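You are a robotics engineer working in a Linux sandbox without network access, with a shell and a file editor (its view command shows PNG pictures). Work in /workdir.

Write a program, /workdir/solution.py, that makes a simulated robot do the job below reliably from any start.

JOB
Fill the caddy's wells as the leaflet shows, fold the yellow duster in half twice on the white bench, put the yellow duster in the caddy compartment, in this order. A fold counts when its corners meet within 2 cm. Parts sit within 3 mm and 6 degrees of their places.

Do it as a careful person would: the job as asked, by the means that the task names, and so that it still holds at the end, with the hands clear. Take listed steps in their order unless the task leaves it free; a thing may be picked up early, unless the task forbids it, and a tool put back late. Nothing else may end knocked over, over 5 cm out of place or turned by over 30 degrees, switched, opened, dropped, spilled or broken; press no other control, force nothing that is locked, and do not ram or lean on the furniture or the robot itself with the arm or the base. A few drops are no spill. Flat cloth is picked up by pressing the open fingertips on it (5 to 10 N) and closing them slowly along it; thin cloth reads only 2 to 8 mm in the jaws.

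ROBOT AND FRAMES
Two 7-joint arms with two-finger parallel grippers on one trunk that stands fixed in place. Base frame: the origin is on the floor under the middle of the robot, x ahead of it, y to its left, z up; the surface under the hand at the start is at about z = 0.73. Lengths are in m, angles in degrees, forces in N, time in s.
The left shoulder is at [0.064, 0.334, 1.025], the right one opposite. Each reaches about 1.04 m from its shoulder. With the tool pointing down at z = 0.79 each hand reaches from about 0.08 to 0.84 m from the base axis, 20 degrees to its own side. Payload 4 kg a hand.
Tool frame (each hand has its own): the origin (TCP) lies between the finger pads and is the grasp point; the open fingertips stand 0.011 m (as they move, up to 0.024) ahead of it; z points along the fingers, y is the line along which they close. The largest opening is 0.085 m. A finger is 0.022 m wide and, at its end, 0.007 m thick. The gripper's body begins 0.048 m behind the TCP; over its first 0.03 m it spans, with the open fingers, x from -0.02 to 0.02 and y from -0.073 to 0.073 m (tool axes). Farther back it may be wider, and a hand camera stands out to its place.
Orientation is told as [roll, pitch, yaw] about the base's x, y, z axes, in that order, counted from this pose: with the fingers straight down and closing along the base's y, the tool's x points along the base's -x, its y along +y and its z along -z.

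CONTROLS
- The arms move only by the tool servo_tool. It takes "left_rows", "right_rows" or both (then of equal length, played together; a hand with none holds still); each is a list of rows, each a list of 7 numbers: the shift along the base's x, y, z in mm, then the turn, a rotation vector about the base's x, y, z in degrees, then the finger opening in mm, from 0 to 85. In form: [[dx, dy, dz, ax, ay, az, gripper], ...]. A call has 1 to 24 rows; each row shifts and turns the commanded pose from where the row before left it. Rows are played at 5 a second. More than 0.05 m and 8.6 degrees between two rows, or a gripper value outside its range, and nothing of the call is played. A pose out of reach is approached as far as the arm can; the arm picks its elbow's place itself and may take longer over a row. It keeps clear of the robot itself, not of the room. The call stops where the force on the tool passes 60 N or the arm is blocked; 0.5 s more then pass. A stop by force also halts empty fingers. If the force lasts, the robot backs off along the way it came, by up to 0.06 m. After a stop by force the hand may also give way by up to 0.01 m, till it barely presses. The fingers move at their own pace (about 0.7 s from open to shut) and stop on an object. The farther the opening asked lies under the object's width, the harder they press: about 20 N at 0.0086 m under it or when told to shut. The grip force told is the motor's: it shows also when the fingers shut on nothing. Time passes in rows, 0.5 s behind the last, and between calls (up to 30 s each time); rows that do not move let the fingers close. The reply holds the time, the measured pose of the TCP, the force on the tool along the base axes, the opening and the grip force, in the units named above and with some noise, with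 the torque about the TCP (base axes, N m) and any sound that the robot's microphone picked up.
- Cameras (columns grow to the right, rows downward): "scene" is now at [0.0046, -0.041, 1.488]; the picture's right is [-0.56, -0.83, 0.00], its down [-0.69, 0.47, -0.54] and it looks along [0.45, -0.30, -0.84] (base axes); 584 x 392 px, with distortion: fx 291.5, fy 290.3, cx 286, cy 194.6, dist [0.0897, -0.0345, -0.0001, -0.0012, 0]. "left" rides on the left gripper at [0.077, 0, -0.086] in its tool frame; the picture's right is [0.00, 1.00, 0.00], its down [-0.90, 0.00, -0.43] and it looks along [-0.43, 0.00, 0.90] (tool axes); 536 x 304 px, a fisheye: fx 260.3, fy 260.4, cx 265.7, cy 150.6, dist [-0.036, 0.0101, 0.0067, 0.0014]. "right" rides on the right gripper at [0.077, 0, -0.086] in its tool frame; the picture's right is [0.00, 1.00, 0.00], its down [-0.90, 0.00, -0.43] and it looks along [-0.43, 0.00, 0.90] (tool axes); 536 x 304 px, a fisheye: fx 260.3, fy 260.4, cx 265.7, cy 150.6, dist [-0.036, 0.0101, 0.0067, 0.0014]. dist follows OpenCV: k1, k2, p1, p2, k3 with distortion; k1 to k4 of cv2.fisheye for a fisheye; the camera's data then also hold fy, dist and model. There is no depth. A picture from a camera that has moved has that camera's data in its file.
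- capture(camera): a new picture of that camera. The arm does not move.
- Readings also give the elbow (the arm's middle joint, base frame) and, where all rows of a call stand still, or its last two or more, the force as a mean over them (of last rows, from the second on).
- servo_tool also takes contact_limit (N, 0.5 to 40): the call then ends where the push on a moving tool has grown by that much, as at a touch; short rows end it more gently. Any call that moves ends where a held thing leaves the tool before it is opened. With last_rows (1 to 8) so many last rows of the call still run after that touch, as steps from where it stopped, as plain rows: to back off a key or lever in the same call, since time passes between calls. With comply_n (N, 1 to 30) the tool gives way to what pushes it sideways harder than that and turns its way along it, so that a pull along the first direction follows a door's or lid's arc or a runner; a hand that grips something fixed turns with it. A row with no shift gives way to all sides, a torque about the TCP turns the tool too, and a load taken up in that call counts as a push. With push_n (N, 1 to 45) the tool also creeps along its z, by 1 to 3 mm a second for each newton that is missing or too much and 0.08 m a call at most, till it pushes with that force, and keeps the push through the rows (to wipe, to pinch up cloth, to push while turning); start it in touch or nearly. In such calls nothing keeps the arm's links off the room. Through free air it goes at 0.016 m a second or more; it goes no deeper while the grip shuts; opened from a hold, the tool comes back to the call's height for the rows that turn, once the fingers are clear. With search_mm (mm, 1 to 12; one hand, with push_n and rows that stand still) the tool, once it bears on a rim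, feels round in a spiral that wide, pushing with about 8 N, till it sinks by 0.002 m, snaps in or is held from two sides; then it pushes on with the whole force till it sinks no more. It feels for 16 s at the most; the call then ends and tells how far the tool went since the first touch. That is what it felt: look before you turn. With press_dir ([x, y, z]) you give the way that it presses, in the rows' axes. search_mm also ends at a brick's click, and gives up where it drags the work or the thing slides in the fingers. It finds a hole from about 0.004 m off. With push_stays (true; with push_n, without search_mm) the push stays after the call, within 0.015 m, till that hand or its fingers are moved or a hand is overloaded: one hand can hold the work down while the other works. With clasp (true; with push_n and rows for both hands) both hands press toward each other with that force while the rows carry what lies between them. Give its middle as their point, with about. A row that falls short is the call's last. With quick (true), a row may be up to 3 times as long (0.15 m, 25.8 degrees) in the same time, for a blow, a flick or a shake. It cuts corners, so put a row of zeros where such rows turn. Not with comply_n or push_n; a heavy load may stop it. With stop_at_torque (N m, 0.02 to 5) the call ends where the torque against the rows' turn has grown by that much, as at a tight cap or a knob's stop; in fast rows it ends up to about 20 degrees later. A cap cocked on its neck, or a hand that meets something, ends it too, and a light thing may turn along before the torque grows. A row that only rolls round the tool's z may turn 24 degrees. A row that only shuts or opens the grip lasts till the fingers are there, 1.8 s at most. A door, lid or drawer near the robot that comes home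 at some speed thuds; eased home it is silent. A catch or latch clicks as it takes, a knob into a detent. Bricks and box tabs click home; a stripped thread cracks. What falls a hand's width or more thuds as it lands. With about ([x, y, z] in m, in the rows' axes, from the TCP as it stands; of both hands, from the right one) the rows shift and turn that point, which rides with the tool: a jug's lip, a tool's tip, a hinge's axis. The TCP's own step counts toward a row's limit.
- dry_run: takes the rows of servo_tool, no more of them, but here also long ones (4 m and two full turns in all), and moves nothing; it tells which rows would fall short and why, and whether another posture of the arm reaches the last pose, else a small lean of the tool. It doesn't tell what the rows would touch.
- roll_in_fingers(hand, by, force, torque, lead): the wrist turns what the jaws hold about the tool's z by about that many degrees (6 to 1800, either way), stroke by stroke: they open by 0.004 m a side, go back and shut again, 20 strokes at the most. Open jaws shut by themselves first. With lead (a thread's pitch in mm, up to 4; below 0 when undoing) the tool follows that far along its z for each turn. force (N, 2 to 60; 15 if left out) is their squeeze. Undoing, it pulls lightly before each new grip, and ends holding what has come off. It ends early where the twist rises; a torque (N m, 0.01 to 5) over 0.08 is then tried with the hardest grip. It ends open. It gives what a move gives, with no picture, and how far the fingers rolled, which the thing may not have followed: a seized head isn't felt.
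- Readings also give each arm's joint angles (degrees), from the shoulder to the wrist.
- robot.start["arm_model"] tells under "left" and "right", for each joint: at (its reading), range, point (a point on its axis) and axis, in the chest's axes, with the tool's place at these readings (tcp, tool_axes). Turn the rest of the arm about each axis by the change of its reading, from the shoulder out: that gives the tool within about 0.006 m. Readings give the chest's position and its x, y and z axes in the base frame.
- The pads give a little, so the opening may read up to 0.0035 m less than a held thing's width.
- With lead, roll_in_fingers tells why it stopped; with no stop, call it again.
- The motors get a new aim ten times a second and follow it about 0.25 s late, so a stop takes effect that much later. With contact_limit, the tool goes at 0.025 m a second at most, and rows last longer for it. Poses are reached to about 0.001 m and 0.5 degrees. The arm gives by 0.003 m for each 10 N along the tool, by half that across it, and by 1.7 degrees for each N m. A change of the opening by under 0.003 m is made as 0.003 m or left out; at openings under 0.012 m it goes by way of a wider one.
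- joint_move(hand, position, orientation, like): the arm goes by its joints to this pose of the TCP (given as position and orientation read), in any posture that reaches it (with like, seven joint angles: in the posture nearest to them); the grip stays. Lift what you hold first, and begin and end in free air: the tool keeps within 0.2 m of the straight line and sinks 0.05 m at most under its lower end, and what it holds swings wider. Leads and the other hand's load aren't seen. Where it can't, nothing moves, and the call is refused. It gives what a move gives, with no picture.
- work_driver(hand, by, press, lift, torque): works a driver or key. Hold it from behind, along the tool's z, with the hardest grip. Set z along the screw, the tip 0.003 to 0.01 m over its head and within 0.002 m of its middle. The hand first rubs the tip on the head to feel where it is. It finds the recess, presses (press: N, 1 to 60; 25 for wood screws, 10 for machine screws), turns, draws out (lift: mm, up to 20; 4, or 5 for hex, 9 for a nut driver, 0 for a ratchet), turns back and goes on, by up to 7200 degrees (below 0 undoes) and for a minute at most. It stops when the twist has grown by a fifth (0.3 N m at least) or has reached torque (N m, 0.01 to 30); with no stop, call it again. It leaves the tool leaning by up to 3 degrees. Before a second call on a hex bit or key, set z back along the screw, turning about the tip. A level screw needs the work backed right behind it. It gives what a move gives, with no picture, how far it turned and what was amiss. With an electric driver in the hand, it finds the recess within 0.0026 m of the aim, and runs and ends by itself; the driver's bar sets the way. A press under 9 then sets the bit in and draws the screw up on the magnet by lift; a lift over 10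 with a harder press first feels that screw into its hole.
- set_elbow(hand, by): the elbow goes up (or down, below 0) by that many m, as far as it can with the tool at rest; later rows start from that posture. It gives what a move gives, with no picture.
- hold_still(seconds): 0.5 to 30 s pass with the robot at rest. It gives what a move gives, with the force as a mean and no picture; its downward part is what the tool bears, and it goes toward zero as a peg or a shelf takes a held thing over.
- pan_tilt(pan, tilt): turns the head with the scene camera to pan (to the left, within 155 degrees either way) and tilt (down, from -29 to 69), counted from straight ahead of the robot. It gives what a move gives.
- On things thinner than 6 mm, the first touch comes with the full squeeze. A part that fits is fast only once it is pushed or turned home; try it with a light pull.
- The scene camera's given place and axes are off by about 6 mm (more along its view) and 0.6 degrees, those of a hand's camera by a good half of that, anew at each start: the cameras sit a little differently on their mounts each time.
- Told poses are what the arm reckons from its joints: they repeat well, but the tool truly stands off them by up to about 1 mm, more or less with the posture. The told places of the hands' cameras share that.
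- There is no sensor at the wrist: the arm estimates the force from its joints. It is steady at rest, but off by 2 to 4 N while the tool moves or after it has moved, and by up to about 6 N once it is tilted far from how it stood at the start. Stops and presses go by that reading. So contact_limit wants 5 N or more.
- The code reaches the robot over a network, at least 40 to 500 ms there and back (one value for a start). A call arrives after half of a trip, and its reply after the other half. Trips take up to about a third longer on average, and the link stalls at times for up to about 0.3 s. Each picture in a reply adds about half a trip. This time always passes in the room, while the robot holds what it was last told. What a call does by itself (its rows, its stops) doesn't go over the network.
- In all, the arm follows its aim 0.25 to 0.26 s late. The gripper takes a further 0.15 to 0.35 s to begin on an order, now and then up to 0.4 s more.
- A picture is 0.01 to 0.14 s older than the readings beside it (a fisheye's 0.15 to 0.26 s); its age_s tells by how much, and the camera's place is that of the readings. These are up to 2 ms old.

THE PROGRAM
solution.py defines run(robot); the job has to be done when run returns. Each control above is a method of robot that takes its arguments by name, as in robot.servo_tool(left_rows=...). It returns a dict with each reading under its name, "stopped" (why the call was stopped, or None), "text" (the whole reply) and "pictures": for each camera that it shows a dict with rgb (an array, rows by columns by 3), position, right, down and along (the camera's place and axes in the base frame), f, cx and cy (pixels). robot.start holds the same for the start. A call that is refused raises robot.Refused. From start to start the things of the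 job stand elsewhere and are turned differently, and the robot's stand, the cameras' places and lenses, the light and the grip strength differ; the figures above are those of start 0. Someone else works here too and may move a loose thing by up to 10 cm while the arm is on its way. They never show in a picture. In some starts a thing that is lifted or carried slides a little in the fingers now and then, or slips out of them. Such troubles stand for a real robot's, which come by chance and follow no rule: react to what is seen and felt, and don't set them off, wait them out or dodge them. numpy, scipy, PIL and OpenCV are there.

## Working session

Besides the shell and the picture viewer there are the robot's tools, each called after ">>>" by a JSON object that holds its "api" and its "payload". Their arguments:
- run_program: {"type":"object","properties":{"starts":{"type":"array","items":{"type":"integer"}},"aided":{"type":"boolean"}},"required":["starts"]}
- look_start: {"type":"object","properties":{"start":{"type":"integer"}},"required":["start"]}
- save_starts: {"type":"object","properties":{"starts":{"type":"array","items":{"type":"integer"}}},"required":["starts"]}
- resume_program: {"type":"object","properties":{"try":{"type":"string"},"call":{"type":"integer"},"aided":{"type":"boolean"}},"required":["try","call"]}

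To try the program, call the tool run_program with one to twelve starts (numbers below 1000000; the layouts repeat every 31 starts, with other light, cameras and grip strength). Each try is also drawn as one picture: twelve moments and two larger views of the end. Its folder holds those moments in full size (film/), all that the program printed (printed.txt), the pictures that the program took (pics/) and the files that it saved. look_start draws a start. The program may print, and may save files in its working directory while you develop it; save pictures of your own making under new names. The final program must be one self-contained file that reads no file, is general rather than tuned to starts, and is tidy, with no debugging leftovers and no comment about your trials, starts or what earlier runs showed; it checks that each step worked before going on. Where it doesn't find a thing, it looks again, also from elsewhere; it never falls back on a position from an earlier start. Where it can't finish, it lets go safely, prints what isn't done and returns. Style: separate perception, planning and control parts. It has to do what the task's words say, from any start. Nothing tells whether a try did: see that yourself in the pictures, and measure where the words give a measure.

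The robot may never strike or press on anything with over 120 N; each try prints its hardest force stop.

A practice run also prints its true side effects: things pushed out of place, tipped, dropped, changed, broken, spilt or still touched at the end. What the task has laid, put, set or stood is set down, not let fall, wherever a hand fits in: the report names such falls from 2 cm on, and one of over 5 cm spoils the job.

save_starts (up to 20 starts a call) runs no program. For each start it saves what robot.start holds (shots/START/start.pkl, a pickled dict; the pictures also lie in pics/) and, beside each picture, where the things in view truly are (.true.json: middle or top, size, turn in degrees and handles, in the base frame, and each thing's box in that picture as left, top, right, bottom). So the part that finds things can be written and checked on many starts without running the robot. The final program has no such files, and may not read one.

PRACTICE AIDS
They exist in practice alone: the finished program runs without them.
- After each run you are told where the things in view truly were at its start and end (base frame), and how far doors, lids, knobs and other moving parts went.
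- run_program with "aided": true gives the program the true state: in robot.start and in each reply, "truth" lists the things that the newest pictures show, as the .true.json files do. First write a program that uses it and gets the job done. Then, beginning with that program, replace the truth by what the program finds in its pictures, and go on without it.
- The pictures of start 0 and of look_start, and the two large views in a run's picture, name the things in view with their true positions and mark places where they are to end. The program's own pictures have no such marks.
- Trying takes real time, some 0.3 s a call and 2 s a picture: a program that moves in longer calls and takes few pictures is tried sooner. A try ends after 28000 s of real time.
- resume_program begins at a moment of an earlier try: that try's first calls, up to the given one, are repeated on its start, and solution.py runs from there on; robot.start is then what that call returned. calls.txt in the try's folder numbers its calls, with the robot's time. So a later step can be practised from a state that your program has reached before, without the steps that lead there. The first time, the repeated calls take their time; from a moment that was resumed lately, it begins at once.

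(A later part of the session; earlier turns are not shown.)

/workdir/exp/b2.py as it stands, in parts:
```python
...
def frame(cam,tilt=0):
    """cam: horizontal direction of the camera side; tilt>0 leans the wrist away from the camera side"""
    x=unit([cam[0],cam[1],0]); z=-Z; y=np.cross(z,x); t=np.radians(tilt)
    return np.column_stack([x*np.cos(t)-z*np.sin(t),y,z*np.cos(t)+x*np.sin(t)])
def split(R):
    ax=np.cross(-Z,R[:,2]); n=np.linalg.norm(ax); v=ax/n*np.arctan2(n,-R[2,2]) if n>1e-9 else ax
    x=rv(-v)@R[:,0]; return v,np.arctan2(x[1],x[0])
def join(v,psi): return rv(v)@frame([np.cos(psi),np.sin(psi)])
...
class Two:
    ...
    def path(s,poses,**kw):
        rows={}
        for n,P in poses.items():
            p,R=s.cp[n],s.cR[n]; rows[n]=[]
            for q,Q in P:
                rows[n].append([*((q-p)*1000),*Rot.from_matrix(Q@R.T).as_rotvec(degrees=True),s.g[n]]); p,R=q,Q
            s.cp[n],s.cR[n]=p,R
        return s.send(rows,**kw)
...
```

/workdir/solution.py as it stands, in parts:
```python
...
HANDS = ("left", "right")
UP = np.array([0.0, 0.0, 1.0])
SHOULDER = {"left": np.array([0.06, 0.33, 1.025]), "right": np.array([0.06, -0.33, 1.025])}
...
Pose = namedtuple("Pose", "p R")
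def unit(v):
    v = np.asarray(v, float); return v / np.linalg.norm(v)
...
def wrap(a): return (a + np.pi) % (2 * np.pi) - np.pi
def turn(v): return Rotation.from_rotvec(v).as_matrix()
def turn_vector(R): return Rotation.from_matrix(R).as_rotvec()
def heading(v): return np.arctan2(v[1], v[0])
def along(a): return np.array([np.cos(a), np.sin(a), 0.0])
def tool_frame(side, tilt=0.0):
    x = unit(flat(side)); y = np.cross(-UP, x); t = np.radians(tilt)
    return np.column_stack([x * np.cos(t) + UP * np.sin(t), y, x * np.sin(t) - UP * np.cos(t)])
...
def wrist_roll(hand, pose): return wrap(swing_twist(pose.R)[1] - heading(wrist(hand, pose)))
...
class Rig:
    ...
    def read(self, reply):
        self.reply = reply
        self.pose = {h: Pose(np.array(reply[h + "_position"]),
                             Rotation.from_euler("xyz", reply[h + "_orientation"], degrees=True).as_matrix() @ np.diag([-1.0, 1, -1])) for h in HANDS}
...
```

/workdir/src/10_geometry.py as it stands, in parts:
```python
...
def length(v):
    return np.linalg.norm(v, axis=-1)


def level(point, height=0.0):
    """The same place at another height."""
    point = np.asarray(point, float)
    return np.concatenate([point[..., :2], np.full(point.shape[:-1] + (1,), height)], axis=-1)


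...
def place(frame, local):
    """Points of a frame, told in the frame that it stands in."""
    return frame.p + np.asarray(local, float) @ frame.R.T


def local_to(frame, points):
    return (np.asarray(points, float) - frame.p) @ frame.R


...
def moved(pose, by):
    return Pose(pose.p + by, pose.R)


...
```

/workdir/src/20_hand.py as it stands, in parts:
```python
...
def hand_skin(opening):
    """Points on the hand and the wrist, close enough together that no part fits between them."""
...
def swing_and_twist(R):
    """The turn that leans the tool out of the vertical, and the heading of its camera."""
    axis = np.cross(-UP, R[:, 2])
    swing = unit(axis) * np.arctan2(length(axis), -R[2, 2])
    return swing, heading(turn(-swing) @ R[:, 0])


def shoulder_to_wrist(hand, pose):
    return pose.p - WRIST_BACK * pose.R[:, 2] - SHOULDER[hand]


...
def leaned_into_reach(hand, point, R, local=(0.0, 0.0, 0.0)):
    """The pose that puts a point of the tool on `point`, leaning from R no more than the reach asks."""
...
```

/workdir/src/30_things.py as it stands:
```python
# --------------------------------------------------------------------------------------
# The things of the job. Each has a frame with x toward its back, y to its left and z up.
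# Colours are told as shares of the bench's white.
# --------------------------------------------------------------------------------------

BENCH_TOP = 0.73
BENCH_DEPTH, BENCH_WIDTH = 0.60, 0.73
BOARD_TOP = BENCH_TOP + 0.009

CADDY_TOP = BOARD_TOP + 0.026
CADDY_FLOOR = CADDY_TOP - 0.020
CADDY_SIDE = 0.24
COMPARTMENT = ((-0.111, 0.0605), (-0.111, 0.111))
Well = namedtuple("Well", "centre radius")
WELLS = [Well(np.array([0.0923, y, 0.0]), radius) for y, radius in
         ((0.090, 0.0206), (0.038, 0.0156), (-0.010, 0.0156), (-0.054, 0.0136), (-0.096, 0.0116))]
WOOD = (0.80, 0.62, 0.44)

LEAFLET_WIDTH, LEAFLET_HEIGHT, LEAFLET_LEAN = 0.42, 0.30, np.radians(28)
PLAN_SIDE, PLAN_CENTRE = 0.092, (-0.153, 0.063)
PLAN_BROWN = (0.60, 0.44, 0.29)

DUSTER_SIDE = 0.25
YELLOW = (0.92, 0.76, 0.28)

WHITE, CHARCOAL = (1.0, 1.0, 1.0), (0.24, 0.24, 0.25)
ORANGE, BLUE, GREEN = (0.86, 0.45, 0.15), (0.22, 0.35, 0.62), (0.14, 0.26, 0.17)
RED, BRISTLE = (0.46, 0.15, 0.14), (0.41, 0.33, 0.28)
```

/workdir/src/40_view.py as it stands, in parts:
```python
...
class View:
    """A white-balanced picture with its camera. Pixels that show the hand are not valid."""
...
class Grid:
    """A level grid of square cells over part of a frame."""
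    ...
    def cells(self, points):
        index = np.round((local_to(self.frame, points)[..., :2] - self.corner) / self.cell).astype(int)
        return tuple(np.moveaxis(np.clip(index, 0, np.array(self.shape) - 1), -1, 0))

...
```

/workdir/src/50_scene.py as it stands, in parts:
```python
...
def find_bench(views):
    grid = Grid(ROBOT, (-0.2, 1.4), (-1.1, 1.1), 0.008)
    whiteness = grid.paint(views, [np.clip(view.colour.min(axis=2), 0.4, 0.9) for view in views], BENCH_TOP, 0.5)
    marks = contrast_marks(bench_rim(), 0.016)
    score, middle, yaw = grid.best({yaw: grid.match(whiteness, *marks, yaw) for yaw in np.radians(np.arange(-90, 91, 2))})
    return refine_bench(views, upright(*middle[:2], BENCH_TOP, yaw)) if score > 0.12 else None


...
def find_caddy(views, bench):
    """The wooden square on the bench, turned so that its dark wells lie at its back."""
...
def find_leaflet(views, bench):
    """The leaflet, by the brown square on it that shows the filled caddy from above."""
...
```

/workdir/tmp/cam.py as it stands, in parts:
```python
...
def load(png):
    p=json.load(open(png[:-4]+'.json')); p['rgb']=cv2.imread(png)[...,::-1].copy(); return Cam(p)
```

```bash
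cd /workdir && cat > src/70_route.py <<'E'
# --------------------------------------------------------------------------------------
# Planning: free space and routes
# --------------------------------------------------------------------------------------

ROW_SHIFT, ROW_TURN = 0.04, np.radians(8)
TRAVEL_MARGIN = 0.012


class Terrain:
    """How high everything on and around the bench stands, with a margin around each thing."""

    def __init__(self, scene, margin, without=None):
        self.grid = Grid(scene.bench, (-0.5, 0.35), (-0.5, 0.5), 0.003)
        self.margin = margin
        self.height = np.full(self.grid.shape, BENCH_TOP, np.float32)
        x, y, _ = np.moveaxis(local_to(scene.leaflet, self.grid.points), -1, 0)
        slope = BENCH_TOP + (x + margin + 0.01) / np.tan(LEAFLET_LEAN)
        self._raise((y < LEAFLET_WIDTH / 2 + margin + 0.006), np.minimum(slope, BENCH_TOP + LEAFLET_HEIGHT))
        self._raise(self.grid.local[..., 0] > BENCH_DEPTH / 2 - 0.03 - margin, 3.0)
        x, y, _ = np.moveaxis(local_to(scene.caddy, self.grid.points), -1, 0)
        (x0, x1), (y0, y1) = np.array(COMPARTMENT) + [margin, -margin]
        hollow = (x0 < x) & (x < x1) & (y0 < y) & (y < y1)
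        self._raise(np.maximum(abs(x), abs(y)) < CADDY_SIDE / 2 + margin, np.where(hollow, CADDY_FLOOR, CADDY_TOP + margin))
        for part, pose in scene.parts.items():
            if part is not without:
                self._add_part(part, pose)
        if not scene.surveyed:
            self._raise(True, CADDY_FLOOR + 0.08 + margin)

    def _raise(self, where, height):
        self.height = np.maximum(self.height, np.where(where, height, 0.0))

    def _add_part(self, part, pose):
        points = place(pose, part_skin(part))
        tops = np.zeros(self.grid.shape, np.float32)
        np.maximum.at(tops, self.grid.cells(points), points[:, 2] + self.margin)
        size = 2 * max(round(self.margin / self.grid.cell), 1) + 1
        self._raise(True, cv2.dilate(tops, cv2.getStructuringElement(cv2.MORPH_ELLIPSE, (size, size))))

    def lift(self, pose, skin):
        """How far these points of a tool at this pose must rise to be clear; below 0 if they are."""
        points = place(pose, skin)
        return float(np.max(self.height[self.grid.cells(points)] - points[:, 2]))


def turning(hand, start, goal, joint):
    """The tool's axes from share 0 to share 1 of a move, the way round that spares the last joint."""
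    (swing, twist), (end_swing, end_twist) = swing_and_twist(start.R), swing_and_twist(goal.R)
    roll = joint + wrap(wrist_roll(hand, start) - joint)
    bearing = wrap(heading(shoulder_to_wrist(hand, goal)) - heading(shoulder_to_wrist(hand, start)))
    by = wrist_roll(hand, goal) - roll + bearing
    if abs(wrap(by)) < 0.4:
        by = wrap(by)
    return (lambda share: turn(swing + (end_swing - swing) * share) @ tool_frame(along(twist + by * share)),
            np.hypot(length(end_swing - swing), by))


def in_rows(poses, step=ROW_SHIFT):
    """The way through these nearby poses, after the first, cut into rows."""
    rows = []
    for a, b in zip(poses, poses[1:]):
        by = turn_vector(b.R @ a.R.T)
        count = int(max(length(b.p - a.p) / step, length(by) / ROW_TURN) / 1.04) + 1
        rows += [Pose(a.p + (b.p - a.p) * share, turn(by * share) @ a.R) for share in np.arange(1, count + 1) / count]
    return rows


def route(terrain, hand, start, goal, skin, joint):
    """Up, across and down from start to goal, as low and as directly as the terrain allows."""
    axes, angle = turning(hand, start, goal, joint)
    inward = -terrain.grid.frame.R[:, 0]
    aside = np.cross(UP, unit(level(goal.p - start.p) + 1e-6))
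    middle = (start.p + goal.p) / 2
    options = []
    for via in [middle, middle + 0.07 * aside, middle - 0.07 * aside, middle + 0.2 * inward,
                start.p + 0.12 * inward, goal.p + 0.12 * inward, start.p + 0.25 * inward, goal.p + 0.25 * inward]:
        marks = np.cumsum([0.0, length(via - start.p) + 1e-6, length(goal.p - via) + 1e-6])
        count = int(max(marks[2] / ROW_SHIFT, angle / ROW_TURN)) + 1
        shares = np.linspace(0, 1, 2 * count + 1)
        points = np.column_stack([np.interp(shares * marks[2], marks, xs) for xs in zip(start.p, via, goal.p)])
        poses = [leaned_into_reach(hand, point, axes(share)) for point, share in zip(points, shares)]
        lifts = ndimage.maximum_filter1d([max(terrain.lift(pose, skin), 0.0) for pose in poses], 5)
        options.append((0.01 * count + 0.2 * marks[2] + 4 * lifts.max(), lifts[::2], poses[::2]))
        if lifts.max() <= max(lifts[0], lifts[-1]) < 0.1:
            break
    _, lifts, poses = min(options, key=lambda option: option[0])
    if lifts.max() > 0.35:
        return None
    across = [leaned_into_reach(hand, pose.p + UP * lift, pose.R) for pose, lift in zip(poses, lifts)]
    rise = [start] + [moved(start, UP * lifts[0])] * (2 if lifts[0] > 0.002 else 0)
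    fall = [moved(goal, UP * lifts[-1])] * (2 if lifts[-1] > 0.002 else 0) + [goal]
    return in_rows(rise + across[1:-1] + fall)


def parking(hand, bench):
    """A pose out to the hand's own side, well away from the wall behind the bench."""
    side = 1 if hand == "left" else -1
    for bearing in np.radians(np.arange(70, -30, -10)) * side:
        point = level(SHOULDER[hand] + 0.33 * along(bearing), 1.0)
        if local_to(bench, point)[0] < 0.06:
            break
    return Pose(point, tool_frame(along(bearing - side * 1.4)))
E
cat > src/80_rig.py <<'E'
# --------------------------------------------------------------------------------------
# Control: the arms and their cameras
# --------------------------------------------------------------------------------------

MOST_ROWS = 24
DOWN = [0.0, 0.0, -1.0]


class Setback(Exception):
    """A step did not work; the message tells which."""


class Rig:
    """Both arms, with what they read and what they were last told."""

    def __init__(self, robot):
        self.robot = robot
        self._read(robot.start)
        self.aim = dict(self.pose)
        self.opening = {hand: min(self.width(hand), WIDE_OPEN) for hand in HANDS}
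        self.mount = {hand: np.zeros(6) for hand in HANDS}
        self.at_rest = True

    def _read(self, reply):
        self.reply = reply
        self.pose = {hand: Pose(np.array(reply[hand + "_position"]),
                                Rotation.from_euler("xyz", reply[hand + "_orientation"], degrees=True).as_matrix()
                                * [-1.0, 1.0, -1.0]) for hand in HANDS}

    def width(self, hand):
        return self.reply[hand + "_gripper_width"]

    def force(self, hand):
        return np.array(self.reply[hand + "_ft_force"])

    def last_joint(self, hand):
        return np.radians(self.reply[hand + "_joint angles"][6]) * (-1 if hand == "left" else 1)

    def wait(self, seconds=0.5):
        self._read(self.robot.hold_still(seconds=seconds))

    def rest(self):
        """Waits until neither the arms nor the fingers move."""
        for _ in range(6):
            if self.at_rest:
                break
            before = {hand: (self.pose[hand], self.width(hand)) for hand in HANDS}
            self.wait()
            self.at_rest = all(length(self.pose[hand].p - pose.p) < 0.0008 and abs(self.width(hand) - width) < 0.0005
                               and length(turn_vector(self.pose[hand].R @ pose.R.T)) < 0.006
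                               for hand, (pose, width) in before.items())

    def settle(self, *hands):
        """In free air: takes the poses reached as the ones to go on from."""
        self.rest()
        self.aim.update({hand: self.pose[hand] for hand in hands})

    def view_of(self, camera, picture):
        if camera not in HANDS:
            return View(picture)
        return View(picture, self.pose[camera], self.width(camera), self.mount[camera])

    def look(self, camera):
        self.rest()
        return self.view_of(camera, self.robot.capture(camera=camera)["pictures"][camera])

    def _rows(self, hand, track):
        lasts = [self.aim[hand]] + [pose for pose, _ in track]
        return [np.r_[(pose.p - last.p) * 1000, np.degrees(turn_vector(pose.R @ last.R.T)), opening * 1000].tolist()
                for last, (pose, opening) in zip(lasts, track)]

    def _astray(self, hands):
        return any(length(self.pose[hand].p - self.aim[hand].p) > 0.009
                   or length(turn_vector(self.pose[hand].R @ self.aim[hand].R.T)) > 0.08 for hand in hands)

    def play(self, tracks, **options):
        """Plays lists of (pose, opening) by hand, and tells why they were stopped, if they were."""
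        for first in range(0, max(map(len, tracks.values())), MOST_ROWS):
            piece = {hand: (track + track[-1:] * MOST_ROWS * 4)[first:min(first + MOST_ROWS, max(map(len, tracks.values())))]
                     for hand, track in tracks.items()}
            self._read(self.robot.servo_tool(**{hand + "_rows": self._rows(hand, piece[hand]) for hand in piece}, **options))
            self.at_rest = False
            for hand in piece:
                self.aim[hand], self.opening[hand] = piece[hand][-1]
            stopped = self.reply["stopped"]
            if not stopped and "push_n" not in options and self._astray(tracks):
                self.rest()
                stopped = "the arm fell short" if self._astray(tracks) else None
            if stopped:
                self.aim.update({hand: self.pose[hand] for hand in tracks})
                return stopped
        return None

    def follow(self, ways, opening=None, **options):
        """Plays lists of poses by hand, with one more row at the end for the arm to catch up."""
        return self.play({hand: [(pose, self.opening[hand] if opening is None else opening) for pose in way + way[-1:]]
                          for hand, way in ways.items()}, **options)

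    def move(self, goals, step=ROW_SHIFT, opening=None, **options):
        """Straight to nearby poses."""
        return self.follow({hand: in_rows([self.aim[hand], goal], step) for hand, goal in goals.items()}, opening, **options)

    def shift(self, hands, by, step=ROW_SHIFT, **options):
        return self.move({hand: moved(self.aim[hand], by) for hand in hands}, step, **options)

    def grip(self, hands, opening, rows=2, **options):
        return self.play({hand: [(self.aim[hand], opening)] * rows for hand in hands}, **options)

    def would_reach(self, ways):
        """Whether the robot expects to follow these lists of poses from where it stands."""
        count = max(map(len, ways.values()))
        picks = np.unique(np.linspace(0, count - 1, MOST_ROWS).round().astype(int))
        rows = {hand + "_rows": self._rows(hand, [(way[min(k, len(way) - 1)], self.opening[hand]) for k in picks])
                for hand, way in ways.items()}
        return not any("would fall short" in key for key in self.robot.dry_run(**rows))
E
cat > build.sh <<'E'
#!/bin/bash
# usage: build.sh [extra files appended]
cd /workdir
python3 - "$@" <<'P'
import sys,glob
parts=[open(f).read().strip('\n') for f in sorted(glob.glob('src/*.py'))+sys.argv[1:]]
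open('solution.py','w').write('\n\n\n'.join(parts)+'\n')
P
python3 -c "import ast;ast.parse(open('/workdir/solution.py').read())" && wc -l solution.py
E
chmod +x build.sh
cat > exp/dbg.py <<'E'
import os as _os, pickle as _pk, time as _time, traceback as _tb
START=int(_os.getcwd().split('start')[-1].split('_')[0]) if 'start' in _os.getcwd() else 0
_LOG=open('log.txt','w'); _RIG=[None]; TRUTH={}
def log(*a):
    with np.printoptions(precision=4,suppress=True,linewidth=220): print('%6.1f'%(_RIG[0].reply['time'] if _RIG[0] else 0),*a,file=_LOG,flush=True)
class _Spy:
    def __init__(s,r): s._r=r; s.n=0; s.last=r.start; s._t(r.start)
    def _t(s,o): TRUTH.update({t['name']:t for t in o.get('truth',[])})
    def __getattr__(s,k):
        f=getattr(s._r,k)
        if k in('start','Refused'): return f
        def call(**a):
            s.n+=1; o=f(**a); s.last=o; s._t(o)
            if o.get('stopped'): log('STOP',s.n,k,o['stopped'][:110])
            if k=='dry_run' and any('would fall short' in x for x in o): log('DRY',s.n,o['text'][:260].replace('\n',' '))
            if 'sound' in o['text'].lower() or 'thud' in o['text'].lower(): log('SOUND',s.n,[l for l in o['text'].split('\n') if 'sound' in l.lower() or 'thud' in l.lower()])
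            return o
        return call
_init=Rig.__init__
def _init2(s,r): _init(s,r); _RIG[0]=s
Rig.__init__=_init2
_view=Rig.view_of
def _view2(s,camera,picture):
    v=_view(s,camera,picture); v.tag='%03d_%s'%(s.robot.n,camera)
    import inspect
    _pk.dump(dict(pic={k:x for k,x in picture.items()},tool=None if v.tool is None else tuple(v.tool),opening=v.opening,mount=s.mount.get(camera),truth=s.robot.last.get('truth'),time=s.reply['time'],
                  by=[f.function for f in inspect.stack()[1:6]]),open('v_'+v.tag+'.pkl','wb'))
    return v
Rig.view_of=_view2
_play=Rig.play
def _play2(s,tracks,**o):
    r=_play(s,tracks,**o)
    if r and 'fell short' in r: log('SHORT',s.robot.n,[(h,s.pose[h].p,tracks[h][-1][0].p,np.round(s.reply[h+'_joint angles'])) for h in tracks],s.reply['text'][:200].replace('\n',' '))
    return r
Rig.play=_play2
_run=globals().get('run')
def run(robot):
    try: (globals().get('run2') or _run)(_Spy(robot))
    except Exception: log('EXC',_tb.format_exc()[-700:].replace('\n',' | '))
    log('END cpu',round(_time.process_time()))
E
cat > exp/s1.py <<'E'
class Sc: pass
def run2(robot):
    T=Rig(robot); V=[T.view_of(c,p) for c,p in robot.start['pictures'].items()]
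    S=Sc(); S.bench,_=find_bench(V); S.caddy=find_caddy(V,S.bench); S.leaflet,_=find_leaflet(V,S.bench); S.parts={}; S.surveyed=False
    ter=Terrain(S,0.02)
    def go(h,goal,w=None):
        r=route(ter,h,T.aim[h],goal,hand_skin(0.085),T.last_joint(h)); st=T.follow({h:r},w); log('go',h,len(r),goal.p,st,np.round(T.reply[h+'_joint angles']))
    B=S.bench; h='right' if abs(heading(B.R[:,0]))<0.3 else 'left'
    go(OTHER[h],parking(OTHER[h],B))
    def look(xy,z,side,tilt=0,w=None):
        go(h,leaned_into_reach(h,level(xy,z),tool_frame(side,tilt)),w); T.look(h)
    m=place(S.caddy,[0.06,0,0]); b=heading(m-SHOULDER[h]); sg=1 if wrist_roll(h,T.aim[h])>0 else -1
    for a,z,w in ((140,0.87,0.085),(50,0.87,0.0),(-40,0.87,0.04),(-130,0.87,0.085)) if START%2 else ((140,0.87,0.085),(50,0.87,0.0)):
        look(m,z,along(b+sg*np.radians(a)),0,w)
    T.grip([h],0.085)
    f,l=B.R[:,0],B.R[:,1]
    s=l if (wrist_roll(h,Pose(m,tool_frame(l)))>0)==(wrist_roll(h,T.aim[h])>0) else -l
    for x,y in ((0.02,0.02),(0.02,0.18),(0.02,0.32)):
        look(place(B,[x,y,0]),0.92,s)
    look(place(B,[0.10,0.31,0]),0.90,-f+s*0.6)
    look(place(B,[0.04,0.0,0]),0.90,-f+s*0.6)
    T.look('scene')
E
cat >> src/30_things.py <<'E'


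def part_skin(part):
    return None
E
./build.sh exp/dbg.py exp/s1.py
cat > tmp/fake.py <<'E'
"""kinematic stand-in for the robot to catch plain errors"""
import pickle,numpy as np,sys,os
from scipy.spatial.transform import Rotation as R
class Fake:
    class Refused(Exception): pass
    def __init__(s,k):
        s.start=pickle.load(open(f'/workdir/shots/{k}/start.pkl','rb')); s.o=dict(s.start); s.o['stopped']=None; s.o['text']=''
    def servo_tool(s,**a):
        o=dict(s.o)
        for h in('left','right'):
            rows=a.get(h+'_rows',[]); assert len(rows)<=24
            for r in rows:
                assert np.linalg.norm(r[:3])<=50 and np.linalg.norm(r[3:6])<=8.6 and 0<=r[6]<=85,r
                o[h+'_position']=list(np.array(o[h+'_position'])+np.array(r[:3])/1000); o[h+'_orientation']=list((R.from_rotvec(r[3:6],degrees=True)*R.from_euler('xyz',o[h+'_orientation'],degrees=True)).as_euler('xyz',degrees=True)); o[h+'_gripper_width']=r[6]/1000
                q=list(o[h+'_joint angles']); q[6]+=r[5]*(-1 if h=='left' else 1); o[h+'_joint angles']=q
        o['time']+=0.5+0.2*max(len(a.get(h+'_rows',[])) for h in('left','right')); s.o=o; return o
    def hold_still(s,seconds): s.o=dict(s.o); s.o['time']+=seconds; return s.o
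    def capture(s,camera): return {'pictures':s.start['pictures'],'text':''}
    def dry_run(s,**a): return {'text':''}
if __name__=='__main__':
    os.makedirs('/tmp/fk_start%s'%sys.argv[1],exist_ok=True); os.chdir('/tmp/fk_start%s'%sys.argv[1]); sys.path.insert(0,'/workdir'); import solution; solution.run(Fake(int(sys.argv[1]))); print(open('log.txt').read())
E
python3 tmp/fake.py 0; python3 tmp/fake.py 13
```

```text
804 solution.py
   5.1 go left 22 [0.1729 0.6401 1.    ] None [ 48.  21.   1.  74.  -0.  85. -36.]
   7.8 go right 10 [ 0.4192 -0.198   0.87  ] None [-16.  10.  24. 100.  -4.  71. -79.]
  11.4 go right 12 [ 0.4192 -0.198   0.87  ] None [-16.  10.  24. 100.  -4.  71.  11.]
  15.1 go right 8 [ 0.5171 -0.3581  0.92  ] None [-16.  10.  24. 100.  -4.  71. -49.]
  17.3 go right 5 [ 0.5173 -0.1981  0.92  ] None [-16.  10.  24. 100.  -4.  71. -49.]
  19.3 go right 4 [ 0.5174 -0.0581  0.92  ] None [-16.  10.  24. 100.  -4.  71. -49.]
  22.1 go right 8 [ 0.5974 -0.0682  0.9   ] None [ -16.   10.   24.  100.   -4.   71. -108.]
  24.9 go right 8 [ 0.5371 -0.3781  0.9   ] None [ -16.   10.   24.  100.   -4.   71. -108.]
  25.4 END cpu 1

   5.1 go right 22 [ 0.1729 -0.6401  1.    ] None [-44.  28. -77.  84.  28.  89. -22.]
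   7.2 go left 7 [0.4913 0.001  0.87  ] None [-15.  31. -51.  83.  24.  77. 140.]
  10.8 go left 12 [0.4913 0.001  0.87  ] None [-15.  31. -51.  83.  24.  77.  50.]
  14.4 go left 12 [0.4913 0.001  0.87  ] None [-15.  31. -51.  83.  24.  77. -40.]
  18.0 go left 12 [0.4913 0.001  0.87  ] None [ -15.   31.  -51.   83.   24.   77. -130.]
  21.3 go left 6 [ 0.6867 -0.03    0.92  ] None [ -15.   31.  -51.   83.   24.   77. -172.]
  23.5 go left 5 [0.5737 0.0833 0.92  ] None [ -15.   31.  -51.   83.   24.   77. -172.]
  25.5 go left 4 [0.4749 0.1825 0.92  ] None [ -15.   31.  -51.   83.   24.   77. -172.]
  34.8 go left 38 [0.5386 0.2319 0.9   ] None [-15.  31. -51.  83.  24.  77. 129.]
  37.6 go left 8 [ 0.7149 -0.0301  0.9   ] None [-15.  31. -51.  83.  24.  77. 129.]
  38.1 END cpu 1
```

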